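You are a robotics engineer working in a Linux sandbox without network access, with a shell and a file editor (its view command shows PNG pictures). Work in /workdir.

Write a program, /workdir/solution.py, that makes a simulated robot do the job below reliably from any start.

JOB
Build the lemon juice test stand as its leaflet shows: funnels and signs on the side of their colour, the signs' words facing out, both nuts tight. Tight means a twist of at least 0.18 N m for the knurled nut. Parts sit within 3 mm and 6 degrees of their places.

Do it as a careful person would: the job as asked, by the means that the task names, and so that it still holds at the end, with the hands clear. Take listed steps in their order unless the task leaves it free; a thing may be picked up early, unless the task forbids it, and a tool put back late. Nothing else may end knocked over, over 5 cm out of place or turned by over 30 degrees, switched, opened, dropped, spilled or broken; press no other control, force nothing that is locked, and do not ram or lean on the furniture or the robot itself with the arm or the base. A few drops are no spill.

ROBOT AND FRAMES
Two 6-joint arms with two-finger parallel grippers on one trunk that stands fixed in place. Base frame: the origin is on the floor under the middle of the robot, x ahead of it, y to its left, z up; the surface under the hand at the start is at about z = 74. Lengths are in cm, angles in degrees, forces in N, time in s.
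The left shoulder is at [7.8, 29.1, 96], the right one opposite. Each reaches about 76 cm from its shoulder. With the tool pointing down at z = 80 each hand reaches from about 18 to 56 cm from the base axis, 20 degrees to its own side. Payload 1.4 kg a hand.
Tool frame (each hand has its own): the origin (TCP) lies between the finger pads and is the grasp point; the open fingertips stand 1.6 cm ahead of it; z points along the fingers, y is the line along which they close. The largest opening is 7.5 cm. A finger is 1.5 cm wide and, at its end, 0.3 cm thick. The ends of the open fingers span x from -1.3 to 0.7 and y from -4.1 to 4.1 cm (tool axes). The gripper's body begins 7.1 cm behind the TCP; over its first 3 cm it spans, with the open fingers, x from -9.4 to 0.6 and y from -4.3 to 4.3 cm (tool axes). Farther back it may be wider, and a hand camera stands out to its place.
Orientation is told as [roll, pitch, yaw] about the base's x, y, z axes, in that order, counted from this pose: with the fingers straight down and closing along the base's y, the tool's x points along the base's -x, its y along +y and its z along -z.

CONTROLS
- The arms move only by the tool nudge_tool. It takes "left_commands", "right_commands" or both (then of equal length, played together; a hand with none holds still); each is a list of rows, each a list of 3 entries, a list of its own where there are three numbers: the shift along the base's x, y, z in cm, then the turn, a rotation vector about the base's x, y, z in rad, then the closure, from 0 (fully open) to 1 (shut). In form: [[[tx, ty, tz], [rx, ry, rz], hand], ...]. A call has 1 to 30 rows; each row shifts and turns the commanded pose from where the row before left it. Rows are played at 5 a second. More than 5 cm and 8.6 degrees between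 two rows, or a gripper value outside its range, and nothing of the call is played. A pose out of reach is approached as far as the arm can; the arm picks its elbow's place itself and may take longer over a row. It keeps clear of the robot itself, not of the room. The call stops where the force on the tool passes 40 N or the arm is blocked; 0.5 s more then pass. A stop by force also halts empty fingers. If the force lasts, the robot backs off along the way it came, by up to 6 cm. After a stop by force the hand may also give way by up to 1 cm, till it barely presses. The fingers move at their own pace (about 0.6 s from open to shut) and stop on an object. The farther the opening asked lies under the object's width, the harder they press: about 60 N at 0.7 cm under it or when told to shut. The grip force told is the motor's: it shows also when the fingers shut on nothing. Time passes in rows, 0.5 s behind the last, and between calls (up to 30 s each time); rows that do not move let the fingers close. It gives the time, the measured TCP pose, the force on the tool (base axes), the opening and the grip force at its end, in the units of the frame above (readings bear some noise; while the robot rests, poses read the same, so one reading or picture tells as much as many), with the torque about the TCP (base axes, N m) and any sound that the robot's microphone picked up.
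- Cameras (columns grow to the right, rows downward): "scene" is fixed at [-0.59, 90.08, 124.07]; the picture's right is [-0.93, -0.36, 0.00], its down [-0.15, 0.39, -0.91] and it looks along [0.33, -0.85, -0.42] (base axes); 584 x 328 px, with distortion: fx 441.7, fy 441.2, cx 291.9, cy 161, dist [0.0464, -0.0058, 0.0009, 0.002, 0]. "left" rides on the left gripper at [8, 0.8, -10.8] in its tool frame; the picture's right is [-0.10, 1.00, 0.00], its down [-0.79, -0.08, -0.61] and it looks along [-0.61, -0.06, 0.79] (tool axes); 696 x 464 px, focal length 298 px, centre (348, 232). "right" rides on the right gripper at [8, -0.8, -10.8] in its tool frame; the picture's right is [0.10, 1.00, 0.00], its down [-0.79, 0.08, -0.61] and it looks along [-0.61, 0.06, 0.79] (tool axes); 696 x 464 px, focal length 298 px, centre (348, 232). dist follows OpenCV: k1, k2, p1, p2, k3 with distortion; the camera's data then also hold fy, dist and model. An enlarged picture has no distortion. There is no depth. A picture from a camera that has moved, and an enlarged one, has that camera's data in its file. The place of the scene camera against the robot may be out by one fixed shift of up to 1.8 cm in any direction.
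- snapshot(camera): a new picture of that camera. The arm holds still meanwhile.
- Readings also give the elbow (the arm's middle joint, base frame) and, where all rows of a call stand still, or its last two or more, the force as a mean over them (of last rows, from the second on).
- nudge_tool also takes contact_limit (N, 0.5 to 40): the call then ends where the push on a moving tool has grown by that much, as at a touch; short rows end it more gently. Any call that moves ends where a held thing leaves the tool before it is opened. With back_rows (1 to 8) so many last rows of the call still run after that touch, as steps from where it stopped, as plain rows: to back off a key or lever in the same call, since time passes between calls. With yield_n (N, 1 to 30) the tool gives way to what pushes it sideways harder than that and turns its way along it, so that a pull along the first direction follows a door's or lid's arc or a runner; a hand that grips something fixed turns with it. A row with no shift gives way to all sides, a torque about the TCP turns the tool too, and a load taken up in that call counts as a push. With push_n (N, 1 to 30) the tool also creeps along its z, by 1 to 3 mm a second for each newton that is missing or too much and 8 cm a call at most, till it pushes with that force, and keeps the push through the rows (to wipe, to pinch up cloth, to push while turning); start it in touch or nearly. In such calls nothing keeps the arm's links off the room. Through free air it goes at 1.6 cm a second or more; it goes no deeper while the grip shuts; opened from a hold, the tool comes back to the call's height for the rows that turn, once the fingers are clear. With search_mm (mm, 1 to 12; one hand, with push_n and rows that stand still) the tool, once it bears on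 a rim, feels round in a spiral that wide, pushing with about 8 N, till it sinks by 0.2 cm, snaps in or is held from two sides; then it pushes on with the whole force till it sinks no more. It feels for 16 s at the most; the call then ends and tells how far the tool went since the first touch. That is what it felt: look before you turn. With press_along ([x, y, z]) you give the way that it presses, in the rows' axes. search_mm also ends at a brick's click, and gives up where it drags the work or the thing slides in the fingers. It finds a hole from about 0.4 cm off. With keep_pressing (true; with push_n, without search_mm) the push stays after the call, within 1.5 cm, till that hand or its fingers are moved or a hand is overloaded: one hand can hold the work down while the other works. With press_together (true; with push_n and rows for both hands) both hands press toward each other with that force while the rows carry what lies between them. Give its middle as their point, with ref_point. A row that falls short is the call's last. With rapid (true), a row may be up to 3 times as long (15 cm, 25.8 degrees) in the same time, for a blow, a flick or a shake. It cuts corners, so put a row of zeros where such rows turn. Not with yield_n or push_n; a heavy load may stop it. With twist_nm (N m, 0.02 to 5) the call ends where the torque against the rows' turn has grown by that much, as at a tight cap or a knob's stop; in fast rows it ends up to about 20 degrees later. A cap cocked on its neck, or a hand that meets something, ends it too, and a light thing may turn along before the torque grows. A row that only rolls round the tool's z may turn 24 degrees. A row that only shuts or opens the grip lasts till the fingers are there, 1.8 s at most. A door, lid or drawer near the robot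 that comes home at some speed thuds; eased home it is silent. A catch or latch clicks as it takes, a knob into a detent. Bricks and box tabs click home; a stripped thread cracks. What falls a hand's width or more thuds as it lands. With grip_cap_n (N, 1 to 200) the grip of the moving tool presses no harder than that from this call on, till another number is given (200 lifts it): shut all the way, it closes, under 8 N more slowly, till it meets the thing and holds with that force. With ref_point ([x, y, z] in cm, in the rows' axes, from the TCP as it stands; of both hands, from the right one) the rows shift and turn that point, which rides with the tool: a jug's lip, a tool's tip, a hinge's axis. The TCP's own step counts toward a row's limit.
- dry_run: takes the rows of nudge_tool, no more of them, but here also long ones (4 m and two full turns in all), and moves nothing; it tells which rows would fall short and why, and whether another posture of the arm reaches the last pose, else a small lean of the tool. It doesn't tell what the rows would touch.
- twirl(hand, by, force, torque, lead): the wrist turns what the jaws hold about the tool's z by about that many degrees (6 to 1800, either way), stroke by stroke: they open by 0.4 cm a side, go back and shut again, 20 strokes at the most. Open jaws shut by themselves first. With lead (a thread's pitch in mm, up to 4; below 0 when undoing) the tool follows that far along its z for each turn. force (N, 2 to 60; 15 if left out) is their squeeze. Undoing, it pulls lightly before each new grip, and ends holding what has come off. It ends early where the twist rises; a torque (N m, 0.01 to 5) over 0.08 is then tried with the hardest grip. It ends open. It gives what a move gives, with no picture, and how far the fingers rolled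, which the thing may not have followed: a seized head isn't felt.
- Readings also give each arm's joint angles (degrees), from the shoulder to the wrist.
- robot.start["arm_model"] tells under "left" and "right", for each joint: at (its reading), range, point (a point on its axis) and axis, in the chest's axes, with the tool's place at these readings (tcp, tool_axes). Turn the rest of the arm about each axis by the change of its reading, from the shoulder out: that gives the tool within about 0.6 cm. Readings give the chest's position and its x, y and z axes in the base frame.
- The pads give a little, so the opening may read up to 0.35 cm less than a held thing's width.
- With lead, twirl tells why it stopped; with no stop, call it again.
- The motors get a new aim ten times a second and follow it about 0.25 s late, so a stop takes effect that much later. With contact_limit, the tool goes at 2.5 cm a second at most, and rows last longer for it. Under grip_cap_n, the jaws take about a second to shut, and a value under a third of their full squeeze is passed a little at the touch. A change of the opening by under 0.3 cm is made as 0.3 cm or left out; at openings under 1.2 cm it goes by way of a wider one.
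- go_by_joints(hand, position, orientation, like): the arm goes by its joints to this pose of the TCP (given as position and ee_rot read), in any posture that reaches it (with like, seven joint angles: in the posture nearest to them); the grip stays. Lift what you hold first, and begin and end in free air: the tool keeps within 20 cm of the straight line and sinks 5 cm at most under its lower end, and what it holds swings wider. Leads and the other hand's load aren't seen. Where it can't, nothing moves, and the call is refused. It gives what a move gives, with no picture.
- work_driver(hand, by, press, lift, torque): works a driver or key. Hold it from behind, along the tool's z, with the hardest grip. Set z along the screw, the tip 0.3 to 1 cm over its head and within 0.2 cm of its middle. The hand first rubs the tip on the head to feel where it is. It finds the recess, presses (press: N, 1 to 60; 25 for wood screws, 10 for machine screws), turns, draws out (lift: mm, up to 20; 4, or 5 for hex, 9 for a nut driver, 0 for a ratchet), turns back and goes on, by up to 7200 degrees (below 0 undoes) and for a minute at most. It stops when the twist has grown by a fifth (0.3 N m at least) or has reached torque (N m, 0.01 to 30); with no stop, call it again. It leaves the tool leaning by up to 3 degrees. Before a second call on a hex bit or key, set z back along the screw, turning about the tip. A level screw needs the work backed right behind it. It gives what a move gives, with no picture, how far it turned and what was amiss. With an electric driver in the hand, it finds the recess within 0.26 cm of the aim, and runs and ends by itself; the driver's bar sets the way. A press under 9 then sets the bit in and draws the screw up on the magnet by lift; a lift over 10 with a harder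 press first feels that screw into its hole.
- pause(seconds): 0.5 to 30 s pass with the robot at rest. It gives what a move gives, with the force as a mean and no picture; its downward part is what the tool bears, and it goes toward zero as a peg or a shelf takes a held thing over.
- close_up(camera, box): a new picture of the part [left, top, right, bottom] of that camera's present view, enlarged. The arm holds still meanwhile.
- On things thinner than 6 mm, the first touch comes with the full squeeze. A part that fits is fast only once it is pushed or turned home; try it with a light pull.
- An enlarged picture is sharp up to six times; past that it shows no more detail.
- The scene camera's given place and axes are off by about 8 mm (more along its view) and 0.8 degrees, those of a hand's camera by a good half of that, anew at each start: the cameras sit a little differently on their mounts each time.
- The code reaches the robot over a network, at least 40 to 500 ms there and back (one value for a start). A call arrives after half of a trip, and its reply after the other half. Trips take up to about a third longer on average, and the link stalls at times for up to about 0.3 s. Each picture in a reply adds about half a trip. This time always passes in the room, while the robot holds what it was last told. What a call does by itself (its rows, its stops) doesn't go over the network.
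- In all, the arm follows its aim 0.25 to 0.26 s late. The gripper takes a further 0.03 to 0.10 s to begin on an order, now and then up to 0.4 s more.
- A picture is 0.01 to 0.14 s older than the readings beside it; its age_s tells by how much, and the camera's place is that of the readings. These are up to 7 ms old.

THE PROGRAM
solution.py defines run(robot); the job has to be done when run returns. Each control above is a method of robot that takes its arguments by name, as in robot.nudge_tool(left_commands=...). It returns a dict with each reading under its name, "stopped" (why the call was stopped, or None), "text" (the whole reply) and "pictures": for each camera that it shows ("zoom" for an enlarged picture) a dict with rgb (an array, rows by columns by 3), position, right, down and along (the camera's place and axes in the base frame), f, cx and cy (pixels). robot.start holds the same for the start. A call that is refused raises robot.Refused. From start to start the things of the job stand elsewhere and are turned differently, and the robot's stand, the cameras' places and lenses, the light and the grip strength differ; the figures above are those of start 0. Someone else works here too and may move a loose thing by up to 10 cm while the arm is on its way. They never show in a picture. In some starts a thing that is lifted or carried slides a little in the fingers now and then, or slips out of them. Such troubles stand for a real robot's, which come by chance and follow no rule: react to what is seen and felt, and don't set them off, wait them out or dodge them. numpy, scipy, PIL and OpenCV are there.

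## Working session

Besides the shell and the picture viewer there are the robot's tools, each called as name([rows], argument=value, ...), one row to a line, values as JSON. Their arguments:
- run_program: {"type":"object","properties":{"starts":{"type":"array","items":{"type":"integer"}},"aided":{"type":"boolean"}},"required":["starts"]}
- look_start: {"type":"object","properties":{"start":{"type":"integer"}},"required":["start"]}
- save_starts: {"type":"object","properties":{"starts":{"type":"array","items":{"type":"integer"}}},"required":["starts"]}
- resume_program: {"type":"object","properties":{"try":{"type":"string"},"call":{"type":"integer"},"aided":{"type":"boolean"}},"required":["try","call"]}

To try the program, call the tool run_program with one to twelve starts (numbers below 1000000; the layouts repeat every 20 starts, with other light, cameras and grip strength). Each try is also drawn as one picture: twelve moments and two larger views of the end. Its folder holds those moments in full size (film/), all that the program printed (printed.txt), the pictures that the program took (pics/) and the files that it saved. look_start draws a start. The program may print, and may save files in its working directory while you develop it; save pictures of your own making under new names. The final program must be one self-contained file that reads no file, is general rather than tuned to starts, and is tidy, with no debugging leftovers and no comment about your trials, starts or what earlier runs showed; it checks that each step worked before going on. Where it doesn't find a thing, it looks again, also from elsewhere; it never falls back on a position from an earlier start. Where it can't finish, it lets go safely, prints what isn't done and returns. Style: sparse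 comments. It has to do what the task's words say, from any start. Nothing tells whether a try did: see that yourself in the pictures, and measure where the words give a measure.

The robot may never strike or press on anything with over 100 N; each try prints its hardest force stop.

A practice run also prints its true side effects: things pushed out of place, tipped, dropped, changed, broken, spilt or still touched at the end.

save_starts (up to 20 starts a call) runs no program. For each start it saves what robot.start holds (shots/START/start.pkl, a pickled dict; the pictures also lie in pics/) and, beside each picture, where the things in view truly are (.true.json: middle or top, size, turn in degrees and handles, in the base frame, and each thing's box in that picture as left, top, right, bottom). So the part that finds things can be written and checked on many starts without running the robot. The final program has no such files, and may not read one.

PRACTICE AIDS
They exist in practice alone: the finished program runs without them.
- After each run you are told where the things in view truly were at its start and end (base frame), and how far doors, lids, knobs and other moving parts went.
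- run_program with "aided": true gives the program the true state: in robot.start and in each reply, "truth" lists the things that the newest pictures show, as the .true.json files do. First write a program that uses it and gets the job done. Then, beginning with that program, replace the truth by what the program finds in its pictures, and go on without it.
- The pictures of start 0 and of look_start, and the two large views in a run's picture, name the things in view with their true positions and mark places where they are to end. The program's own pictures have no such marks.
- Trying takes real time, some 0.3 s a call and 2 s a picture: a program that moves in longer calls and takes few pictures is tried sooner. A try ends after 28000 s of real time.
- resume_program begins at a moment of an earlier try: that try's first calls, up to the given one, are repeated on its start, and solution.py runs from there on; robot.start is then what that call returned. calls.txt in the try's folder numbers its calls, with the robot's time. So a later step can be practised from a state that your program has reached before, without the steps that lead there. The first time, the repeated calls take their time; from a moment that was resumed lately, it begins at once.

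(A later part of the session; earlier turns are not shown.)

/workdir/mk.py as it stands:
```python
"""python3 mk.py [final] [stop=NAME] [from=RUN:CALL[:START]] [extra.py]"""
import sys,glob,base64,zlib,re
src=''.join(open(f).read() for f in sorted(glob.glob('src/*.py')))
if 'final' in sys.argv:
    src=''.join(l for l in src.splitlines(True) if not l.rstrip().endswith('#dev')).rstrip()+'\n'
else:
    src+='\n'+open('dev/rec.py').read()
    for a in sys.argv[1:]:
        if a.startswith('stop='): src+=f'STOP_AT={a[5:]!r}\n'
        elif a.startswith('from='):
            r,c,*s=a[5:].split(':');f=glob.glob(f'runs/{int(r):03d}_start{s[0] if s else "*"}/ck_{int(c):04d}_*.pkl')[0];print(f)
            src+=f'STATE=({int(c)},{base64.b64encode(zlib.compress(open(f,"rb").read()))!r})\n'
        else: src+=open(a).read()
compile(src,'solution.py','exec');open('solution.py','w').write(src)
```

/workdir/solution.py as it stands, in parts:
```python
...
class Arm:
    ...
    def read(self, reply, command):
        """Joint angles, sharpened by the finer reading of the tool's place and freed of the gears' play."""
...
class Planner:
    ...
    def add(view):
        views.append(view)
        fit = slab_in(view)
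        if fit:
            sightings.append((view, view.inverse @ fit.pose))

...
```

```bash
cd /workdir && cat src/k_job.py
```

```text
# ---------------------------------------------------------------- the job

class Seat:
    """A place in the stand: on top of its supports, at an offset in the first one's frame."""

    def __init__(self, room, kind, side):
        self.room, self.kind, self.side = room, kind, side
        self.colour = ("red" if side > 0 else "blue") if kind in ("sign", "funnel") else kind
        self.name = kind + {1: " on the red side", 0: "", -1: " on the blue side"}[side]
        self.part, self.done = None, False

    def below(self, kind, side=None):
        return next(s.part for s in self.room.seats if s.kind == kind and side in (None, s.side))

    def above(self):
        """The filled seat that is stacked on this one."""
        kind = dict(funnel="sieve", sieve="cone").get(self.kind)
        return next((s for s in self.room.seats if (s.kind, s.side) == (kind, self.side) and s.part), None)

    @property
    def support(self):
        if self.kind in ("nut", "funnel"):
            return self.below("bridge")
        if self.kind in ("sieve", "cone"):
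            return self.below("funnel" if self.kind == "sieve" else "sieve", self.side)
        return self.room.parts[0]

    def pose(self):
        slab, T, s = self.room.parts[0].pose, self.support.pose, self.side
        if self.kind in ("nut", "funnel"):
            T = T @ turn(Z, 180 * (abs(yaw_of(inv(slab) @ T)) > 90))
        x, y, rim = dict(
            sign=(SLOT_X, SLOT_Y, SLAB_TOP), glass=(RING_X, ROW_Y, SLAB_TOP), post=(SOCKET_X, ROW_Y, SLAB_TOP),
            bridge=(0, ROW_Y, SLAB_TOP - DEPTH["post"] + POST_TOP), nut=(SOCKET_X, 0, POST_TOP - POST_WOOD),
            funnel=(RING_X, 0, BRIDGE_TOP), sieve=(0, 0, FUNNEL_TOP), cone=(0, 0, 3.2))[self.kind]
        T = T @ shift(s * x, y, rim - DEPTH[self.kind])
        return standing(*T[:3, 3], yaw_of(slab)) if self.kind == "sieve" else T

    def askew(self, part):
        return abs(wrap(yaw_of(inv(self.pose()) @ part.pose), part.shape.period)) if part.shape.period else 0

    def takes(self, part):
        miss, low = inv(self.pose()) @ part.pose, -0.45 - THREAD * (self.kind == "nut")
        return part.keyed and norm(miss[:2, 3]) < 0.7 and low < miss[2, 3] < 0.45 and self.askew(part) < 4.5 and lean_of(miss) < 6


def make_seats(room):
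    return [Seat(room, kind, side) for kind in ("sign", "glass", "post", "bridge", "nut", "funnel", "sieve", "cone")
            for side in ((0,) if kind == "bridge" else (1, -1))]


def next_seat(room):
    return next((seat for seat in room.seats if not seat.done), None)


def see_turn(room, seat, views):
    """Notes how far a funnel, a sieve or a cone has turned in its seat, if the views agree; a cone takes its sieve along."""
    part = seat.part
    fits = [fit_resting(room, part, [view], 0.3, DOUBT.get(part.kind, 8), vertical=0.25) for view in views]
    turns = [wrap(yaw_of(inv(part.pose) @ fit.pose), 30 if part.kind == "cone" else part.shape.period) for fit in fits if fit.good]
    say('    TURN', part.name, np.array(turns), round(seat.askew(part), 1)) #dev
    if len(turns) > 1 and np.ptp(turns) < 4:
        for turning in (part, seat.support) if part.kind == "cone" else (part,):
            turning.pose = turning.pose @ turn(Z, np.median(turns))


def check_stand(room, views):
    """Follows the slab if it has moved, seeks each part that the views should show but don't, and reopens spoilt seats."""
    slab, strays = room.parts[0], []
    sightings = [fit.pose for fit in map(slab_in, views) if fit]
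    if sightings and all(norm(step_to(slab.pose, T) * [1, 1, 0, 0, 0, 0.25]) > 1 for T in sightings):
        move = standing(*sightings[0][:2, 3], slab.pose[2, 3], yaw_of(sightings[0])) @ inv(slab.pose)
        for part in [p for p in room.parts if p.done or p is slab]:
            part.pose = move @ part.pose
    stacked = [seat for seat in room.seats if seat.part and seat.kind in ("funnel", "sieve", "cone")]
    for seat in stacked:
        if seat.kind != "sieve" or not seat.above():
            see_turn(room, seat, views)
    for part in [p for p in room.parts[1:] if views and p.kind != "rack" and not room.holder(p)]:
        others = in_the_way(room, part)
        view, = best_views(views, part.shape, part.pose, others, 1)
        if share_seen(view, part.shape, part.pose, others) > 0.6 and norm(part.pose[:3, 3] - view.eye) < 55:
            fit = fit_resting(room, part, [view], 0.4, DOUBT.get(part.kind, 2), vertical=0.25)
            say('    CHECK', part.name, part.done, round(fit.match, 2), round(fit.weakest, 2), fit.count, round(norm(part.pose[:3, 3] - view.eye))) #dev
            if fit.match < 0.2:
                with contextlib.suppress(Lost):
                    find_again(room, part)
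                    strays.append(part)
    for seat in room.seats[::-1]:
        if seat.part and (not seat.takes(seat.part) if seat.part in strays else seat in stacked and seat.askew(seat.part) > 5):
            reopen(room, seat)


def reopen(room, seat):
    """Gives up a seat, after taking off what is stacked on its part."""
    say('    REOPEN', seat.name, step_to(seat.pose(), seat.part.pose)) #dev
    above = seat.above()
    if above:
        rider = above.part
        reopen(room, above)
        rider.keyed = rider.kind != "cone"
        put_aside(room, rider)
    if seat.part:
        seat.part.done, seat.part, seat.done = False, None, False


def recover(room, arm, part, guesses):
    """Draws the hand back from where a part has gone astray, and finds it and all that it has moved."""
    with contextlib.suppress(Trouble):
        arm.line(arm.tool @ shift(z=-BACK_OFF))
    check_stand(room, find_again(room, part, *guesses))


def step_on(room, part, goals, seat=None):
    """Takes the next step toward one of the goals, in a seat or on the table; tells if the part is there."""
    empty_hands(room, part)
    steps = Planner(room, part, goals).steps()
    (how, arm, grasp, pose), origin = steps[0], part.pose
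    say(room.robot.t, len(room.robot.log), part.name, [(h, a.name, round(180 - lean_of(g.pose)), T[:2, 3]) for h, a, g, T in steps]) #dev
    try:
        if how == "pick":
            pick(room, arm, part, grasp)
        elif seat and not part.keyed:
            show_to_mate(room, room.holder(part))
            return False
        elif how == "air":
            hand_over(room, part, arm, grasp, pose)
        elif how == "table" or not seat:
            set_down(room, arm, pose)
        else:
            insert(room, arm, seat, pose)
            let_go(room, arm, pose)
            say('    result', step_to(seat.pose(), part.pose), seat.takes(part)); truth(part.kind) #dev
            return seat.takes(part)
        return how == "seat"
    except Trouble as trouble:
        say('    TROUBLE', trouble) #dev
        part.setbacks.append((arm, pose @ grasp.pose))
        with contextlib.suppress(Trouble):
            if isinstance(trouble, Astray):
                recover(room, arm, part, [origin, pose])
                return bool(seat) and seat.takes(part)
            if isinstance(trouble, Amiss):
                part.keyed = part.keyed and part.kind != "cone"
                check_stand(room, look_round(room, seat.support, seat.pose()[:3, 3], closely=seat.kind in ("sieve", "cone")))
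        return False


def put_aside(room, part, places=None):
    places = free_poses(room, part) if places is None else places
    if not (places and any(step_on(room, part, places) for _ in range(10))):
        raise NoWay(f"there is no place for the {part.name}")


def empty_hands(room, but=None):
    for arm in room.arms:
        if arm.load and arm.load[0] is not but and not room.holder(but):
            put_aside(room, arm.load[0])


def make_way(room, part, goals):
    """Moves aside the nearest loose part that keeps the hands from this one; tells if there was one."""
    parts = room.parts
    loose = [p for p in parts if p is not part and not p.done and p.kind not in ("slab", "rack", "sign")]
    loose.sort(key=lambda p: norm(p.pose[:2, 3] - part.pose[:2, 3]))
    for count, other in enumerate(loose[:4]):
        with contextlib.suppress(NoWay):
            try:
                room.parts = [p for p in parts if p not in loose[:count + 1]]
                Planner(room, part, goals).steps()
            finally:
                room.parts = parts
            put_aside(room, other, free_poses(room, other, keep_out=[(drum((20, 0), (20, 9)), upright(part.pose))]))
            return True
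    return False


def look_ahead(room):
    """Moves aside, while there is room for it, each part that the growing stand would keep the hands from."""
    future = copy.copy(room)
    future.parts, future.seats = [p for p in room.parts if p.kind in ("slab", "rack")], make_seats(future)
    for seat in future.seats:
        for part in room.parts:
            if part.kind == seat.kind not in ("sign", "post") and seat.side < 1 and not within_grasp(future, part, [part.pose]):
                say('AHEAD', part.name, part.pose[:2, 3]) #dev
                with contextlib.suppress(NoWay):
                    put_aside(room, part, within_grasp(future, part, free_poses(room, part)[::1 if part.kind == "bridge" else 5]))
        seat.part = Part(seat.kind, seat.pose())
        future.parts.append(seat.part)


def find_missing(room):
    listed = collections.Counter((part.kind, part.colour) for part in room.parts)
    for kind, colour in (collections.Counter((seat.kind, seat.colour) for seat in room.seats) - listed).elements():
        part = Part(kind, standing(45, 0), None if colour == kind else colour)
        find_again(room, part)
        room.parts.append(part)


def fill(room, seat):
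    """Puts a part in the seat, unless an earlier seat turns out to be empty."""
    free = [p for p in room.parts if (p.kind, p.colour) == (seat.kind, seat.colour) and not p.done]
    part = min(free, key=lambda p: (not room.holder(p), norm(p.pose[:2, 3] - seat.pose()[:2, 3])))
    for _ in range(24):
        goals = turned(seat.pose(), 30 if part.kind == "cone" and not part.keyed else part.shape.period)
        try:
            if step_on(room, part, goals, seat):
                part.done, seat.part = True, part
        except NoWay:
            if not make_way(room, part, goals):
                if part.margin < 0.5:
                    raise
                part.margin = 0.4
        if seat.part or seat is not next_seat(room):
            return
    raise Trouble(f"the {part.name} could not be put in its place")


def fasten(room, seat):
    empty_hands(room)
    try:
        screw_on(room, seat)
        seat.done = True
    except Trouble as trouble:
        say('    TROUBLE', trouble) #dev
        for arm in room.arms:
            arm.grip(NUT_OPENING)
        with contextlib.suppress(Trouble):
            find_again(room, seat.part)
        if not seat.takes(seat.part):
            reopen(room, seat)


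def build(room):
    """Fills the seats in their order and looks the stand over, till nothing is left to do."""
    for _ in range(len(room.seats) + 14):
        seat = next_seat(room)
        if not seat:
            bridge = room.seats[0].below("bridge")
            with contextlib.suppress(Trouble):
                check_stand(room, look_round(room, bridge, bridge.pose[:3, 3]))
            if not next_seat(room):
                return
            continue
        if not seat.part:
            fill(room, seat)
        if seat.part and seat.kind == "nut":
            fasten(room, seat)
        else:
            seat.done = bool(seat.part)
        checkpoint(room, f'{seat.kind}{seat.side}') #dev


def lay_down(room, arm):
    """Lowers a part that can't be set down squarely onto a free place, just as it hangs, and lets go."""
    (part, held), start = arm.load, arm.tool
    centres, radii = room.balls(arm, arm.q[None], arm.grasp.opening, arm.load)
    for place in free_poses(room, part)[::12]:
        tool = shift(*(place - start @ held)[:2, 3], TABLE - (centres[0, :, 2] - radii).min()) @ start
        with contextlib.suppress(NoWay):
            room.travel(arm, arm.joints(shift(z=3) @ tool))
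            arm.line(tool, 0.5, free=False)
            part.pose, arm.load = arm.tool @ held, None
            arm.grip(arm.grasp.opening)
            arm.line(arm.tool @ shift(z=-BACK_OFF))
        if not arm.load:
            return


def withdraw(room):
    """Sets down whatever is still held and draws both hands back."""
        empty_hands(room)
    for arm in room.arms + room.arms[:1]:
            if arm.load:
                lay_down(room, arm)
            room.park(arm)


def run(robot):
    room = Room(robot)
    room.seats = make_seats(room)
    try:
        survey(room)
        find_missing(room)
        checkpoint(room, 'survey') #dev
        look_ahead(room)
        build(room)
    except Exception as trouble:
        say(traceback.format_exc()) #dev
        print(f"Stopped: {trouble}.")
    withdraw(room)
    left = [seat.name for seat in room.seats if not seat.done]
    print("Not done: " + ", ".join(left) if left else "The stand is built.")
```

```bash
cd /workdir && python3 mk.py final && wc solution.py && grep -nE "say\(|truth|checkpoint|traceback|#dev|pickle|open\(|start ?[0-9]|trial|run [0-9]" solution.py; python3 -m pyflakes solution.py 2>&1 | head; python3 -c "
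import ast,sys
src=open('solution.py').read()
t=ast.parse(src)
import re
names=set()
for n in t.body:
    if isinstance(n,(ast.FunctionDef,ast.ClassDef)): names.add(n.name)
    elif isinstance(n,ast.Assign):
        for x in ast.walk(n):
            if isinstance(x,ast.Name) and isinstance(x.ctx,ast.Store): names.add(x.id)
    elif isinstance(n,(ast.Import,ast.ImportFrom)):
        for a in n.names: names.add((a.asname or a.name).split('.')[0])
for c in t.body:
    if isinstance(c,ast.ClassDef):
        for m in c.body:
            if isinstance(m,ast.FunctionDef) and not m.name.startswith('__'): names.add(m.name)
for n in sorted(names):
    if len(re.findall(r'\b'+n+r'\b',src))<2: print('unused',n)
# unused locals
for f in ast.walk(t):
    if isinstance(f,ast.FunctionDef):
        st={x.id for x in ast.walk(f) if isinstance(x,ast.Name) and isinstance(x.ctx,ast.Store)}
        ld={x.id for x in ast.walk(f) if isinstance(x,ast.Name) and isinstance(x.ctx,ast.Load)}
        u=st-ld-{'_'}
        if u: print(f.name,'unused locals',u)
        ar={a.arg for a in f.args.args}-ld-{'self'}
        if ar: print(f.name,'unused args',ar)
print(max(len(l) for l in src.splitlines()))
"; head -40 solution.py
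```

```text
  2539  15327 122379 solution.py
2344:            reopen(room, seat)
2347:def reopen(room, seat):
2352:        reopen(room, above)
2478:            reopen(room, seat)
python3.13: No module named pyflakes
140
"""Builds the lemon juice test stand with two soft arms and their hand cameras.

Lengths are in cm and angles in degrees; poses are 4x4 matrices in the base frame.
"""
import collections
import contextlib
import copy
import itertools

import cv2
import numpy as np
from scipy import ndimage
from scipy.linalg import eigh
from scipy.optimize import least_squares
from scipy.sparse.csgraph import dijkstra
from scipy.spatial import ConvexHull
from scipy.spatial.transform import Rotation

TABLE = 74.0
X, Y, Z = 0, 1, 2


class Trouble(Exception):
    """A step did not work out."""


class NoWay(Trouble):
    """A move can't be made; the arm has not stirred."""


class Astray(Trouble):
    """A part has left the fingers, or is not where it was thought to be."""


class Amiss(Trouble):
    """What a part is to go into does not show where it should, or does not take it."""


class Lost(Exception):
    """A part is nowhere to be found."""
```

run_program(starts=[204,205,206,207,208,209,210,211,212,213,214,215])

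```text
start 204: the program ran to its end; ended at 1660 s after 893 calls; force stops 0; side effects: none; picture: runs/059_start204/film.png
truly, at the start (base frame, cm): marble slab middle [50.4, 0.3, 75.1], turned -88.0 degrees; funnel bridge middle [34.8, 7.8, 74.6], turned -79.0 degrees; square post middle [56.1, 37.6, 81.4], turned -88.0 degrees; test glass middle [40.4, 38.7, 77.8], turned 7.0 degrees; blue sign middle [50.6, 29.4, 77.7], turned -88.0 degrees; blue funnel middle [60.9, -40.2, 76.7], turned 150.0 degrees; pip sieve middle [36.3, -16.1, 75.6], turned -70.0 degrees; reamer cone middle [25.4, -11.9, 76.7], turned -121.0 degrees; square post middle [56.4, 30.4, 81.4], turned -88.0 degrees; test glass middle [28.1, 39.3, 77.8], turned 68.0 degrees; red sign middle [50.2, 38.1, 77.7], turned -88.0 degrees; red funnel middle [49.3, -21.5, 76.7], turned -84.0 degrees; pip sieve middle [41.3, -35.0, 75.6], turned 161.0 degrees; reamer cone middle [25.7, -29.8, 76.7], turned -123.0 degrees; knurled nut middle [39.2, 31.6, 74.8], turned 21.0 degrees; knurled nut middle [23.2, -1.8, 74.8], turned -147.0 degrees
truly, at the end (base frame, cm): marble slab middle [50.4, 0.3, 75.1], turned -88.0 degrees; funnel bridge middle [51.3, 0.3, 87.0], turned -88.0 degrees; square post middle [50.8, 12.8, 81.6], turned -90.0 degrees; test glass middle [51.5, -4.8, 79.3], turned -50.0 degrees; blue sign middle [45.7, 11.0, 77.5], turned -87.0 degrees; blue funnel middle [50.2, 5.5, 87.9], turned -88.0 degrees; pip sieve middle [51.6, -4.7, 91.2], turned -88.0 degrees; reamer cone middle [51.7, -4.6, 92.7], turned -178.0 degrees; square post middle [51.9, -12.1, 81.6], turned -180.0 degrees; test glass middle [51.1, 5.5, 79.3], turned -18.0 degrees; red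 sign middle [46.6, -10.6, 77.5], turned -88.0 degrees; red funnel middle [50.7, -4.8, 87.9], turned -87.0 degrees; pip sieve middle [51.2, 5.5, 91.2], turned -87.0 degrees; reamer cone middle [51.3, 5.5, 92.7], turned -88.0 degrees; knurled nut middle [50.8, 12.8, 88.4], turned 89.0 degrees; knurled nut middle [51.9, -12.1, 88.4], turned -101.0 degrees
The stand is built.

start 205: the program ran to its end; ended at 2586 s after 1092 calls; force stops 0; side effects: none; picture: runs/059_start205/film.png
truly, at the start (base frame, cm): marble slab middle [58.4, -1.2, 75.1], turned -77.0 degrees; funnel bridge middle [42.0, 1.1, 74.6], turned -96.0 degrees; square post middle [68.4, 31.9, 81.4], turned -90.0 degrees; test glass middle [38.9, 27.7, 77.8], turned -57.0 degrees; blue sign middle [62.7, 23.9, 77.7], turned -90.0 degrees; blue funnel middle [69.5, -43.1, 76.7], turned 81.0 degrees; pip sieve middle [42.1, -44.9, 75.6], turned -159.0 degrees; reamer cone middle [38.9, -30.5, 76.7], turned 129.0 degrees; square post middle [68.5, 24.7, 81.4], turned -90.0 degrees; test glass middle [51.0, 35.8, 77.8], turned 174.0 degrees; red sign middle [62.6, 32.7, 77.7], turned -90.0 degrees; red funnel middle [61.9, -24.5, 76.7], turned -83.0 degrees; pip sieve middle [48.9, -25.7, 75.6], turned 3.0 degrees; reamer cone middle [54.1, -50.5, 76.7], turned -141.0 degrees; knurled nut middle [45.3, 22.8, 74.8], turned -81.0 degrees; knurled nut middle [33.7, 12.4, 74.8], turned -95.0 degrees
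truly, at the end (base frame, cm): marble slab middle [58.4, -1.2, 75.1], turned -77.0 degrees; funnel bridge middle [59.3, -1.0, 87.0], turned -77.0 degrees; square post middle [56.7, 11.2, 81.6], turned -170.0 degrees; test glass middle [60.5, -6.0, 79.3], turned -91.0 degrees; blue sign middle [52.0, 8.4, 77.5], turned -77.0 degrees; blue funnel middle [57.3, 4.0, 87.9], turned -77.0 degrees; pip sieve middle [58.3, 4.2, 91.2], turned -167.0 degrees; reamer cone middle [60.6, -5.9, 92.7], turned -167.0 degrees; square post middle [62.1, -13.1, 81.6], turned -170.0 degrees; test glass middle [58.3, 4.1, 79.3], turned 150.0 degrees; red sign middle [56.7, -12.6, 77.5], turned -78.0 degrees; red funnel middle [59.6, -6.2, 87.9], turned -78.0 degrees; pip sieve middle [60.6, -5.9, 91.2], turned 13.0 degrees; reamer cone middle [58.3, 4.2, 92.7], turned -77.0 degrees; knurled nut middle [56.7, 11.2, 88.4], turned -134.0 degrees; knurled nut middle [62.1, -13.1, 88.4], turned -173.0 degrees
The stand is built.

start 206: the program ran to its end; ended at 1732 s after 895 calls; force stops 0; side effects: none; picture: runs/059_start206/film.png
truly, at the start (base frame, cm): marble slab middle [47.3, -4.6, 75.1], turned -95.0 degrees; funnel bridge middle [32.9, -5.1, 74.6], turned -99.0 degrees; square post middle [55.6, 24.4, 81.4], turned -103.0 degrees; test glass middle [23.8, 6.8, 77.8], turned 177.0 degrees; blue sign middle [48.1, 17.9, 77.7], turned -103.0 degrees; blue funnel middle [51.6, -39.6, 76.7], turned -171.0 degrees; pip sieve middle [34.2, -29.4, 75.6], turned -32.0 degrees; reamer cone middle [22.3, -10.5, 76.7], turned 155.0 degrees; square post middle [54.0, 17.4, 81.4], turned -103.0 degrees; test glass middle [31.9, 26.6, 77.8], turned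 -8.0 degrees; red sign middle [50.1, 26.5, 77.7], turned -103.0 degrees; red funnel middle [51.5, -27.2, 76.7], turned -93.0 degrees; pip sieve middle [28.2, -47.7, 75.6], turned -142.0 degrees; reamer cone middle [40.0, -40.9, 76.7], turned 64.0 degrees; knurled nut middle [38.0, 17.3, 74.8], turned -160.0 degrees; knurled nut middle [28.3, 18.2, 74.8], turned 131.0 degrees
truly, at the end (base frame, cm): marble slab middle [47.3, -4.6, 75.1], turned -95.0 degrees; funnel bridge middle [48.3, -4.6, 87.0], turned -95.0 degrees; square post middle [49.4, 7.8, 81.6], turned -97.0 degrees; test glass middle [47.8, -9.9, 79.3], turned 142.0 degrees; blue sign middle [44.0, 6.5, 77.5], turned -95.0 degrees; blue funnel middle [47.9, 0.8, 87.9], turned -97.0 degrees; pip sieve middle [48.0, -9.6, 91.2], turned -5.0 degrees; reamer cone middle [48.0, -9.6, 92.7], turned 85.0 degrees; square post middle [47.3, -17.1, 81.6], turned 173.0 degrees; test glass middle [48.7, 0.6, 79.3], turned -28.0 degrees; red sign middle [42.3, -15.0, 77.5], turned -95.0 degrees; red funnel middle [47.0, -9.6, 87.9], turned -95.0 degrees; pip sieve middle [48.9, 0.7, 91.2], turned -4.0 degrees; reamer cone middle [48.9, 0.7, 92.7], turned 85.0 degrees; knurled nut middle [47.3, -17.1, 88.4], turned 31.0 degrees; knurled nut middle [49.4, 7.8, 88.4], turned 105.0 degrees
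truly, parts that move: right fridge door turns from 0 (shut) to 100 (open) degrees: 0 at the start, 0 to 0 on the way, 0 at the end
The stand is built.

start 207: the program ran to its end; ended at 2111 s after 1106 calls; force stops 0; side effects: none; picture: runs/059_start207/film.png
truly, at the start (base frame, cm): marble slab middle [54.9, 2.7, 75.1], turned -75.0 degrees; funnel bridge middle [36.5, 1.5, 74.6], turned -91.0 degrees; square post middle [60.2, 32.2, 81.4], turned -94.0 degrees; test glass middle [32.3, 22.5, 77.8], turned -73.0 degrees; blue sign middle [53.9, 24.7, 77.7], turned -94.0 degrees; blue funnel middle [75.3, -34.0, 76.7], turned -168.0 degrees; pip sieve middle [39.6, -19.6, 75.6], turned 176.0 degrees; reamer cone middle [25.8, -27.3, 76.7], turned 147.0 degrees; square post middle [59.8, 25.1, 81.4], turned -94.0 degrees; test glass middle [42.4, 34.1, 77.8], turned -138.0 degrees; red sign middle [54.5, 33.4, 77.7], turned -94.0 degrees; red funnel middle [55.6, -21.5, 76.7], turned 173.0 degrees; pip sieve middle [51.0, -34.0, 75.6], turned 165.0 degrees; reamer cone middle [36.8, -44.2, 76.7], turned -48.0 degrees; knurled nut middle [43.3, 43.3, 74.8], turned -138.0 degrees; knurled nut middle [26.7, 12.0, 74.8], turned -108.0 degrees
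truly, at the end (base frame, cm): marble slab middle [54.9, 2.7, 75.1], turned -75.0 degrees; funnel bridge middle [55.8, 3.0, 87.0], turned -75.0 degrees; square post middle [52.6, 15.1, 81.6], turned -78.0 degrees; test glass middle [57.2, -2.1, 79.3], turned -72.0 degrees; blue sign middle [48.0, 12.1, 77.5], turned -75.0 degrees; blue funnel middle [53.6, 7.8, 87.9], turned -73.0 degrees; pip sieve middle [57.1, -1.9, 91.2], turned -165.0 degrees; reamer cone middle [57.1, -1.9, 92.7], turned -165.0 degrees; square post middle [59.1, -9.1, 81.6], turned -168.0 degrees; test glass middle [54.4, 8.0, 79.3], turned -168.0 degrees; red sign middle [53.6, -8.8, 77.5], turned -75.0 degrees; red funnel middle [56.2, -2.2, 87.9], turned -75.0 degrees; pip sieve middle [54.5, 8.0, 91.2], turned -165.0 degrees; reamer cone middle [54.5, 8.1, 92.7], turned 15.0 degrees; knurled nut middle [52.6, 15.1, 88.4], turned 6.0 degrees; knurled nut middle [59.1, -9.1, 88.4], turned 168.0 degrees
The stand is built.

start 208: the program ran to its end; ended at 2308 s after 944 calls; force stops 0; side effects: none; picture: runs/059_start208/film.png
truly, at the start (base frame, cm): marble slab middle [52.3, 8.3, 75.1], turned 99.0 degrees; funnel bridge middle [34.4, -13.3, 74.6], turned -86.0 degrees; square post middle [60.2, 44.1, 81.4], turned -70.0 degrees; test glass middle [36.0, 23.8, 77.8], turned -20.0 degrees; blue sign middle [57.4, 34.6, 77.7], turned -70.0 degrees; blue funnel middle [61.4, -30.3, 76.7], turned -100.0 degrees; pip sieve middle [48.9, -15.7, 75.6], turned -67.0 degrees; reamer cone middle [54.3, -40.4, 76.7], turned 140.0 degrees; square post middle [62.6, 37.3, 81.4], turned -70.0 degrees; test glass middle [75.6, 30.8, 77.8], turned 94.0 degrees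; red sign middle [54.4, 42.9, 77.7], turned -70.0 degrees; red funnel middle [61.6, -15.5, 76.7], turned -93.0 degrees; pip sieve middle [48.5, -28.7, 75.6], turned -90.0 degrees; reamer cone middle [72.0, -26.9, 76.7], turned -92.0 degrees; knurled nut middle [45.0, 47.9, 74.8], turned -156.0 degrees; knurled nut middle [35.5, 30.9, 74.8], turned 5.0 degrees
truly, at the end (base frame, cm): marble slab middle [52.3, 8.3, 75.1], turned 99.0 degrees; funnel bridge middle [51.3, 8.1, 87.0], turned -81.0 degrees; square post middle [53.1, -4.2, 81.6], turned -84.0 degrees; test glass middle [50.4, 13.4, 79.3], turned -25.0 degrees; blue sign middle [58.1, -1.8, 77.5], turned 99.0 degrees; blue funnel middle [53.1, 3.1, 87.9], turned 98.0 degrees; pip sieve middle [50.6, 13.4, 91.2], turned 8.0 degrees; reamer cone middle [52.3, 3.1, 92.7], turned -172.0 degrees; square post middle [49.4, 20.5, 81.6], turned -84.0 degrees; test glass middle [52.1, 3.1, 79.3], turned 59.0 degrees; red sign middle [54.8, 19.7, 77.5], turned 99.0 degrees; red funnel middle [51.4, 13.5, 87.9], turned 99.0 degrees; pip sieve middle [52.2, 3.0, 91.2], turned -82.0 degrees; reamer cone middle [50.6, 13.4, 92.7], turned -82.0 degrees; knurled nut middle [53.1, -4.2, 88.4], turned 104.0 degrees; knurled nut middle [49.4, 20.5, 88.4], turned 41.0 degrees
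The stand is built.

start 209: the program ran to its end; ended at 2007 s after 962 calls; force stops 0; side effects: none; picture: runs/059_start209/film.png
truly, at the start (base frame, cm): marble slab middle [55.0, 8.3, 75.1], turned -81.0 degrees; funnel bridge middle [39.3, 5.6, 74.6], turned -97.0 degrees; square post middle [55.7, 37.7, 81.4], turned -90.0 degrees; test glass middle [38.8, 44.4, 77.8], turned 39.0 degrees; blue sign middle [49.9, 29.7, 77.7], turned -90.0 degrees; blue funnel middle [59.5, -37.7, 76.7], turned 129.0 degrees; pip sieve middle [41.3, -17.3, 75.6], turned -75.0 degrees; reamer cone middle [28.9, -10.3, 76.7], turned 172.0 degrees; square post middle [55.7, 30.5, 81.4], turned -90.0 degrees; test glass middle [32.5, 25.1, 77.8], turned 109.0 degrees; red sign middle [49.9, 38.5, 77.7], turned -90.0 degrees; red funnel middle [57.1, -14.4, 76.7], turned -80.0 degrees; pip sieve middle [40.6, -28.9, 75.6], turned -97.0 degrees; reamer cone middle [29.9, -20.4, 76.7], turned -113.0 degrees; knurled nut middle [38.7, 28.6, 74.8], turned 49.0 degrees; knurled nut middle [28.1, 11.5, 74.8], turned -154.0 degrees
truly, at the end (base frame, cm): marble slab middle [55.0, 8.3, 75.1], turned -81.0 degrees; funnel bridge middle [55.9, 8.4, 87.0], turned -81.0 degrees; square post middle [54.1, 20.8, 81.6], turned -84.0 degrees; test glass middle [55.1, 13.5, 79.3], turned -13.0 degrees; blue sign middle [49.3, 18.3, 77.5], turned -81.0 degrees; blue funnel middle [54.3, 13.3, 87.9], turned -82.0 degrees; pip sieve middle [56.9, 3.2, 91.2], turned 8.0 degrees; reamer cone middle [56.9, 3.2, 92.7], turned -172.0 degrees; square post middle [57.8, -4.0, 81.6], turned -174.0 degrees; test glass middle [56.8, 3.3, 79.3], turned 117.0 degrees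; red sign middle [52.4, -3.0, 77.5], turned -82.0 degrees; red funnel middle [55.9, 3.0, 87.9], turned -81.0 degrees; pip sieve middle [55.3, 13.5, 91.2], turned 9.0 degrees; reamer cone middle [55.4, 13.5, 92.7], turned -82.0 degrees; knurled nut middle [54.1, 20.8, 88.4], turned -140.0 degrees; knurled nut middle [57.9, -4.0, 88.4], turned 120.0 degrees
The stand is built.

start 210: the program ran to its end; ended at 2405 s after 1110 calls; force stops 0; side effects: none; picture: runs/059_start210/film.png
truly, at the start (base frame, cm): marble slab middle [55.4, 12.6, 75.1], turned -96.0 degrees; funnel bridge middle [38.5, 13.2, 74.6], turned 94.0 degrees; square post middle [53.4, 42.4, 81.4], turned -93.0 degrees; test glass middle [49.1, 60.0, 77.8], turned 72.0 degrees; blue sign middle [47.1, 34.8, 77.7], turned -93.0 degrees; blue funnel middle [64.6, -23.1, 76.7], turned -64.0 degrees; pip sieve middle [51.2, -21.3, 75.6], turned 90.0 degrees; reamer cone middle [29.6, -13.3, 76.7], turned 4.0 degrees; square post middle [52.9, 35.2, 81.4], turned -93.0 degrees; test glass middle [65.9, 41.0, 77.8], turned 42.0 degrees; red sign middle [47.6, 43.6, 77.7], turned -93.0 degrees; red funnel middle [58.6, -9.8, 76.7], turned 106.0 degrees; pip sieve middle [40.3, -31.7, 75.6], turned -96.0 degrees; reamer cone middle [37.7, -19.7, 76.7], turned 82.0 degrees; knurled nut middle [29.2, 27.1, 74.8], turned 174.0 degrees; knurled nut middle [52.5, 50.9, 74.8], turned -13.0 degrees
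truly, at the end (base frame, cm): marble slab middle [55.4, 12.6, 75.1], turned -96.0 degrees; funnel bridge middle [56.3, 12.5, 87.0], turned 84.0 degrees; square post middle [57.7, 24.9, 81.6], turned -98.0 degrees; test glass middle [56.9, 17.6, 79.3], turned -9.0 degrees; blue sign middle [52.3, 23.7, 77.5], turned -96.0 degrees; blue funnel middle [56.0, 17.7, 87.9], turned -94.0 degrees; pip sieve middle [55.9, 7.2, 91.2], turned 174.0 degrees; reamer cone middle [56.9, 17.6, 92.7], turned 84.0 degrees; square post middle [55.1, 0.0, 81.6], turned -98.0 degrees; test glass middle [55.8, 7.3, 79.3], turned 10.0 degrees; red sign middle [50.1, 2.2, 77.5], turned -96.0 degrees; red funnel middle [55.0, 7.3, 87.9], turned -96.0 degrees; pip sieve middle [56.9, 17.6, 91.2], turned -5.0 degrees; reamer cone middle [56.0, 7.2, 92.7], turned 84.0 degrees; knurled nut middle [55.1, 0.0, 88.4], turned 176.0 degrees; knurled nut middle [57.7, 24.9, 88.4], turned -84.0 degrees
The stand is built.

start 211: the program ran to its end; ended at 2624 s after 1314 calls; force stops 0; side effects: none; picture: runs/059_start211/film.png
truly, at the start (base frame, cm): marble slab middle [58.0, -1.2, 75.1], turned 80.0 degrees; funnel bridge middle [41.0, 0.0, 74.6], turned -95.0 degrees; square post middle [61.7, 33.3, 81.4], turned -93.0 degrees; test glass middle [30.5, -6.9, 77.8], turned -15.0 degrees; blue sign middle [55.5, 25.6, 77.7], turned -93.0 degrees; blue funnel middle [71.3, -45.9, 76.7], turned 121.0 degrees; pip sieve middle [50.5, -24.3, 75.6], turned -109.0 degrees; reamer cone middle [31.7, -15.3, 76.7], turned -78.0 degrees; square post middle [61.3, 26.1, 81.4], turned -93.0 degrees; test glass middle [76.3, 28.4, 77.8], turned -35.0 degrees; red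 sign middle [55.9, 34.4, 77.7], turned -93.0 degrees; red funnel middle [65.0, -30.8, 76.7], turned 86.0 degrees; pip sieve middle [45.6, -47.4, 75.6], turned 3.0 degrees; reamer cone middle [37.8, -30.0, 76.7], turned 153.0 degrees; knurled nut middle [41.1, 17.7, 74.8], turned -1.0 degrees; knurled nut middle [39.2, 35.1, 74.8], turned 98.0 degrees
truly, at the end (base frame, cm): marble slab middle [58.0, -1.2, 75.1], turned 80.0 degrees; funnel bridge middle [57.0, -1.0, 87.0], turned -100.0 degrees; square post middle [54.8, -13.3, 81.6], turned -103.0 degrees; test glass middle [57.9, 4.2, 79.3], turned 22.0 degrees; blue sign middle [60.3, -12.6, 77.5], turned 80.0 degrees; blue funnel middle [57.1, -6.3, 87.9], turned 78.0 degrees; pip sieve middle [58.0, 4.1, 91.2], turned -10.0 degrees; reamer cone middle [58.0, 4.1, 92.7], turned -10.0 degrees; square post middle [59.1, 11.3, 81.6], turned -102.0 degrees; test glass middle [56.1, -6.0, 79.3], turned -42.0 degrees; red sign middle [64.0, 8.7, 77.5], turned 80.0 degrees; red funnel middle [58.9, 4.0, 87.9], turned 82.0 degrees; pip sieve middle [56.3, -6.1, 91.2], turned -11.0 degrees; reamer cone middle [56.3, -6.1, 92.7], turned 79.0 degrees; knurled nut middle [59.1, 11.3, 88.4], turned -32.0 degrees; knurled nut middle [54.8, -13.3, 88.4], turned -168.0 degrees
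The stand is built.

start 212: the program ran to its end; ended at 1950 s after 954 calls; force stops 0; side effects: none; picture: runs/059_start212/film.png
truly, at the start (base frame, cm): marble slab middle [53.2, -4.1, 75.1], turned -82.0 degrees; funnel bridge middle [40.1, -5.6, 74.6], turned -90.0 degrees; square post middle [53.8, 27.1, 81.4], turned -79.0 degrees; test glass middle [68.5, 37.5, 77.8], turned -29.0 degrees; blue sign middle [49.7, 18.1, 77.7], turned -79.0 degrees; blue funnel middle [72.2, -43.9, 76.7], turned 67.0 degrees; pip sieve middle [50.3, -40.1, 75.6], turned -23.0 degrees; reamer cone middle [31.5, -8.8, 76.7], turned -2.0 degrees; square post middle [55.2, 20.0, 81.4], turned -79.0 degrees; test glass middle [50.0, 38.3, 77.8], turned 62.0 degrees; red sign middle [48.0, 26.7, 77.7], turned -79.0 degrees; red funnel middle [64.6, -30.0, 76.7], turned -109.0 degrees; pip sieve middle [37.3, -43.4, 75.6], turned 157.0 degrees; reamer cone middle [36.9, -25.3, 76.7], turned 122.0 degrees; knurled nut middle [41.0, 12.9, 74.8], turned -76.0 degrees; knurled nut middle [38.1, 18.8, 74.8], turned -146.0 degrees
truly, at the end (base frame, cm): marble slab middle [53.2, -4.1, 75.1], turned -82.0 degrees; funnel bridge middle [54.1, -4.0, 87.0], turned -82.0 degrees; square post middle [52.5, 8.3, 81.6], turned -84.0 degrees; test glass middle [53.4, 1.2, 79.3], turned -66.0 degrees; blue sign middle [47.6, 6.0, 77.5], turned -82.0 degrees; blue funnel middle [52.4, 1.0, 87.9], turned -82.0 degrees; pip sieve middle [54.9, -9.0, 91.2], turned 8.0 degrees; reamer cone middle [54.9, -9.0, 92.7], turned 8.0 degrees; square post middle [55.9, -16.4, 81.6], turned -174.0 degrees; test glass middle [55.0, -9.2, 79.3], turned 10.0 degrees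; red sign middle [50.6, -15.5, 77.5], turned -82.0 degrees; red funnel middle [54.0, -9.2, 87.9], turned -82.0 degrees; pip sieve middle [53.3, 1.3, 91.2], turned -172.0 degrees; reamer cone middle [53.3, 1.3, 92.7], turned -172.0 degrees; knurled nut middle [55.9, -16.4, 88.4], turned -136.0 degrees; knurled nut middle [52.5, 8.3, 88.4], turned -79.0 degrees
The stand is built.

start 213: the program ran to its end; ended at 2676 s after 1426 calls; force stops 0; side effects: none; picture: runs/059_start213/film.png
truly, at the start (base frame, cm): marble slab middle [63.7, 3.2, 75.1], turned 94.0 degrees; funnel bridge middle [47.8, 8.5, 74.6], turned -77.0 degrees; square post middle [65.9, 32.9, 81.4], turned -93.0 degrees; test glass middle [42.6, 30.5, 77.8], turned 28.0 degrees; blue sign middle [59.7, 25.2, 77.7], turned -93.0 degrees; blue funnel middle [68.9, -35.6, 76.7], turned 107.0 degrees; pip sieve middle [52.6, -24.9, 75.6], turned -69.0 degrees; reamer cone middle [45.6, -13.4, 76.7], turned -91.0 degrees; square post middle [65.5, 25.7, 81.4], turned -93.0 degrees; test glass middle [52.3, 35.1, 77.8], turned -139.0 degrees; red sign middle [60.1, 34.0, 77.7], turned -93.0 degrees; red funnel middle [67.7, -22.1, 76.7], turned 124.0 degrees; pip sieve middle [52.7, -43.4, 75.6], turned 151.0 degrees; reamer cone middle [35.3, -4.6, 76.7], turned -138.0 degrees; knurled nut middle [52.6, 27.6, 74.8], turned -127.0 degrees; knurled nut middle [42.7, 43.1, 74.8], turned -141.0 degrees
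truly, at the end (base frame, cm): marble slab middle [63.7, 3.2, 75.1], turned 94.0 degrees; funnel bridge middle [62.9, 3.2, 87.0], turned -86.0 degrees; square post middle [63.5, -9.3, 81.6], turned -178.0 degrees; test glass middle [63.0, -2.1, 79.3], turned 2.0 degrees; blue sign middle [68.6, -7.3, 77.5], turned 94.0 degrees; blue funnel middle [64.2, -1.9, 87.9], turned 92.0 degrees; pip sieve middle [62.8, 8.4, 91.2], turned 4.0 degrees; reamer cone middle [45.6, -13.4, 76.7], turned -91.0 degrees; square post middle [62.0, 15.6, 81.6], turned -88.0 degrees; test glass middle [62.3, 8.4, 79.3], turned -164.0 degrees; red sign middle [67.3, 14.2, 77.5], turned 93.0 degrees; red funnel middle [63.6, 8.6, 87.9], turned 99.0 degrees; pip sieve middle [47.4, 0.3, 75.6], turned -137.0 degrees; reamer cone middle [35.3, -4.6, 76.7], turned -138.0 degrees; knurled nut middle [62.0, 15.6, 88.4], turned -171.0 degrees; knurled nut middle [63.6, -9.2, 88.4], turned 110.0 degrees
Stopped: the sieve could not be put in its place.
Not done: sieve on the blue side, cone on the red side, cone on the blue side

start 214: the program ran to its end; ended at 1856 s after 829 calls; force stops 0; side effects: none; picture: runs/059_start214/film.png
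truly, at the start (base frame, cm): marble slab middle [41.5, -2.4, 75.1], turned -91.0 degrees; funnel bridge middle [30.5, -3.7, 74.6], turned -90.0 degrees; square post middle [51.6, 30.0, 81.4], turned -99.0 degrees; test glass middle [26.0, 15.2, 77.8], turned -179.0 degrees; blue sign middle [44.6, 23.1, 77.7], turned -99.0 degrees; blue funnel middle [61.3, -40.5, 76.7], turned 179.0 degrees; pip sieve middle [34.5, -25.9, 75.6], turned -113.0 degrees; reamer cone middle [54.2, -5.6, 76.7], turned 87.0 degrees; square post middle [50.5, 22.9, 81.4], turned -99.0 degrees; test glass middle [29.4, 34.8, 77.8], turned -97.0 degrees; red sign middle [46.1, 31.8, 77.7], turned -99.0 degrees; red funnel middle [50.6, -26.9, 76.7], turned 89.0 degrees; pip sieve middle [33.4, -46.8, 75.6], turned 117.0 degrees; reamer cone middle [22.9, -10.4, 76.7], turned -73.0 degrees; knurled nut middle [29.5, 22.9, 74.8], turned -105.0 degrees; knurled nut middle [44.5, 44.1, 74.8], turned -76.0 degrees
truly, at the end (base frame, cm): marble slab middle [41.5, -2.4, 75.1], turned -91.0 degrees; funnel bridge middle [42.5, -2.3, 87.0], turned -91.0 degrees; square post middle [42.8, 10.1, 81.6], turned -94.0 degrees; test glass middle [42.3, -7.6, 79.3], turned 150.0 degrees; blue sign middle [37.6, 8.4, 77.5], turned -91.0 degrees; blue funnel middle [41.7, 3.0, 87.9], turned -91.0 degrees; pip sieve middle [42.5, -7.4, 91.2], turned -92.0 degrees; reamer cone middle [42.5, -7.3, 92.7], turned 88.0 degrees; square post middle [42.3, -14.9, 81.6], turned -93.0 degrees; test glass middle [42.6, 2.8, 79.3], turned -142.0 degrees; red sign middle [37.1, -13.0, 77.5], turned -92.0 degrees; red funnel middle [41.5, -7.4, 87.9], turned -89.0 degrees; pip sieve middle [42.7, 3.0, 91.2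], turned 179.0 degrees; reamer cone middle [42.8, 3.0, 92.7], turned 179.0 degrees; knurled nut middle [42.3, -14.9, 88.4], turned 154.0 degrees; knurled nut middle [42.8, 10.1, 88.4], turned -42.0 degrees
The stand is built.

start 215: the program ran to its end; ended at 2482 s after 1127 calls; force stops 0; side effects: none; picture: runs/059_start215/film.png
truly, at the start (base frame, cm): marble slab middle [58.6, -1.8, 75.1], turned -90.0 degrees; funnel bridge middle [38.8, -3.0, 74.6], turned -91.0 degrees; square post middle [64.9, 31.2, 81.4], turned -98.0 degrees; test glass middle [41.4, 31.2, 77.8], turned 77.0 degrees; blue sign middle [58.1, 24.0, 77.7], turned -98.0 degrees; blue funnel middle [65.4, -44.0, 76.7], turned -26.0 degrees; pip sieve middle [47.1, -26.5, 75.6], turned -74.0 degrees; reamer cone middle [35.6, -28.9, 76.7], turned -111.0 degrees; square post middle [64.0, 24.0, 81.4], turned -98.0 degrees; test glass middle [51.6, 27.7, 77.8], turned -79.0 degrees; red sign middle [59.3, 32.8, 77.7], turned -98.0 degrees; red funnel middle [62.8, -26.6, 76.7], turned 96.0 degrees; pip sieve middle [45.3, -40.5, 75.6], turned 86.0 degrees; reamer cone middle [35.1, -38.7, 76.7], turned -136.0 degrees; knurled nut middle [45.1, -6.9, 74.8], turned 65.0 degrees; knurled nut middle [31.0, -5.6, 74.8], turned -174.0 degrees
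truly, at the end (base frame, cm): marble slab middle [58.6, -1.8, 75.1], turned -90.0 degrees; funnel bridge middle [59.5, -1.8, 87.0], turned -90.0 degrees; square post middle [59.6, 10.7, 81.6], turned -89.0 degrees; test glass middle [59.6, 3.2, 79.3], turned 34.0 degrees; blue sign middle [54.4, 8.9, 77.5], turned -89.0 degrees; blue funnel middle [58.5, 3.5, 87.9], turned -91.0 degrees; pip sieve middle [59.4, -7.0, 91.2], turned -91.0 degrees; reamer cone middle [59.4, -7.0, 92.7], turned -1.0 degrees; square post middle [59.6, -14.3, 81.6], turned 178.0 degrees; test glass middle [59.7, -7.0, 79.3], turned -123.0 degrees; red sign middle [54.5, -12.7, 77.5], turned -90.0 degrees; red funnel middle [58.6, -7.0, 87.9], turned -89.0 degrees; pip sieve middle [59.4, 3.6, 91.2], turned 180.0 degrees; reamer cone middle [59.4, 3.5, 92.7], turned -90.0 degrees; knurled nut middle [59.6, -14.3, 88.4], turned 5.0 degrees; knurled nut middle [59.6, 10.7, 88.4], turned -169.0 degrees
The stand is built.
```

```bash
cd /workdir && cp solution.py /tmp/final_059.py && ls runs/059_start213 | head; ls runs/059_start213/pics | wc -l; ls runs/059_start213/pics | tail -5; grep -c . runs/059_start213/calls.txt; awk '{print $4}' runs/059_start213/calls.txt | sort | uniq -c; cat dev/rec.py; cat mk.py
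```

```text
calls.txt
film
film.png
pics
printed.txt
solution.py
684
965_zoom.png
987_right.json
987_right.png
988_zoom.json
988_zoom.png
1426
    233 close_up
     24 go_by_joints
   1063 nudge_tool
    106 snapshot
import pickle, time, base64, zlib, traceback, io
np.set_printoptions(precision=2, suppress=True, linewidth=220)
def say(*a):
    print(*[str(x).replace('array(','').replace('np.float64','') for x in a],file=open('say.txt','a'))
class Rec:
    def __init__(s,robot,base=0):
        s._r=robot;s.start=robot.start;s.Refused=robot.Refused;s.log=[None]*base+[('start',{},s.strip(robot.start))];s.t=0;s.views=[]
    def strip(s,r):
        r=dict(r)
        if 'pictures' in r: r['pictures']={k:{a:b for a,b in p.items() if a!='rgb'} for k,p in r['pictures'].items()}
        return r
    def __getattr__(s,name):
        if name.startswith('__'): raise AttributeError(name)
        def f(**kw):
            try: r=getattr(s._r,name)(**kw)
            except s.Refused as e:
                s.log.append((name,kw,{'refused':str(e)}));say('   REFUSED',len(s.log)-1,e);raise
            s.log.append((name,kw,s.strip(r)));s.t=r.get('time_s',s.t);s.last=r
            if r.get('stopped'): say('   STOP',len(s.log)-1,r['stopped'])
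            for l in r.get('text','').split('\n'):
                if 'sound' in l or 'heard' in l: say('   SOUND',len(s.log)-1,l)
            return r
        return f
    def save(s): pickle.dump(s.log,open('log.pkl','wb'))
class _P(pickle.Pickler):
    def persistent_id(s,o):
        if isinstance(o,type) and globals().get(o.__name__) is o and o.__module__==Room.__module__: return ('c',o.__name__)
        if type(o).__name__=='Rec': return ('r',)
        if isinstance(o,Shape):
            for k,v in SHAPES.items():
                if v is o: return ('s',k)
def dumps(o):
    b=io.BytesIO();_P(b).dump(o);return b.getvalue()
def loads(data,robot):
    class U(pickle.Unpickler):
        def persistent_load(s,p): return robot if p[0]=='r' else globals()[p[1]] if p[0]=='c' else SHAPES[p[1]]
    return U(io.BytesIO(data)).load()
class Halt(BaseException): pass
STOP_AT=None;STATE=None
def checkpoint(room,name):
    n=len(room.robot.log)-1
    open(f'ck_{n:04d}_{name}.pkl','wb').write(dumps(room));say('CK',n,name,room.robot.t,round(time.time()-T0),round(time.process_time()))
    if name==STOP_AT: raise Halt()
T0=time.time()
_Fit=Fit
class Fit(_Fit):
    def __init__(s,shape,guess,spread,views,others=(),*a,**k):
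        super().__init__(shape,guess,spread,views,others,*a,**k)
        kind=[n for n,v in SHAPES.items() if v is shape]
        if kind and REC and all(hasattr(v,'call') for v in views):
            with open('fits.pkl','ab') as f: f.write(dumps(dict(kind=kind[0],guess=guess,spread=s.spread,pose=s.pose,match=s.match,others=[(o.corners,T) for o,T in others],views=[dict(call=v.call,f=v.f,centre=v.centre,pose=v.pose,hands=[(o.corners,T) for o,T in v.hands]) for v in views])))
_look=Room.look
def _looked(room,arm,points=None):
    v=_look(room,arm,points);v.call=len(room.robot.log)-1;cv2.imwrite(f'p{v.call}.png',v.rgb[:,:,::-1]);return v
Room.look=_looked
REC=None
_run=run
def run(robot):
    global REC
    REC=r=Rec(robot,STATE[0] if STATE else 0)
    try:
        if STATE: resumed(loads(zlib.decompress(base64.b64decode(STATE[1])),r))
        else: _run(r)
    except Halt: pass
    except Exception:
        say(traceback.format_exc());print(traceback.format_exc()[-600:])
    finally: r.save()
def truth(*names):
    for l in REC.log[:-6:-1]:
        if l and l[2].get('truth'):
            T=l[2]['truth'];T=T['things'] if isinstance(T,dict) and 'things' in T else T
            say('    TRUE',[tuple(v for k,v in t.items() if k not in('box','size','foot_top_z')) for t in T if any(n in t['name'] for n in names)]);return
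def fresh(room):
    room.arms[0].mate,room.arms[1].mate=room.arms[::-1]
    for p in room.parts: p.shape=SHAPES[p.kind];p.margin=getattr(p,'margin',.85)
    for a in room.arms:
        if not hasattr(a,'gain'): a.gain,a.bias,a.threshold=np.ones(6),np.zeros(6),np.full((2,6),1.35)
def resumed(room):
    fresh(room)
    try: look_ahead(room) if not room.seats[0].done else None;build(room)
    except (Trouble,Lost): say(traceback.format_exc())
    withdraw(room)
"""python3 mk.py [final] [stop=NAME] [from=RUN:CALL[:START]] [extra.py]"""
import sys,glob,base64,zlib,re
src=''.join(open(f).read() for f in sorted(glob.glob('src/*.py')))
if 'final' in sys.argv:
    src=''.join(l for l in src.splitlines(True) if not l.rstrip().endswith('#dev')).rstrip()+'\n'
else:
    src+='\n'+open('dev/rec.py').read()
    for a in sys.argv[1:]:
        if a.startswith('stop='): src+=f'STOP_AT={a[5:]!r}\n'
        elif a.startswith('from='):
            r,c,*s=a[5:].split(':');f=glob.glob(f'runs/{int(r):03d}_start{s[0] if s else "*"}/ck_{int(c):04d}_*.pkl')[0];print(f)
            src+=f'STATE=({int(c)},{base64.b64encode(zlib.compress(open(f,"rb").read()))!r})\n'
        else: src+=open(a).read()
compile(src,'solution.py','exec');open('solution.py','w').write(src)
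```

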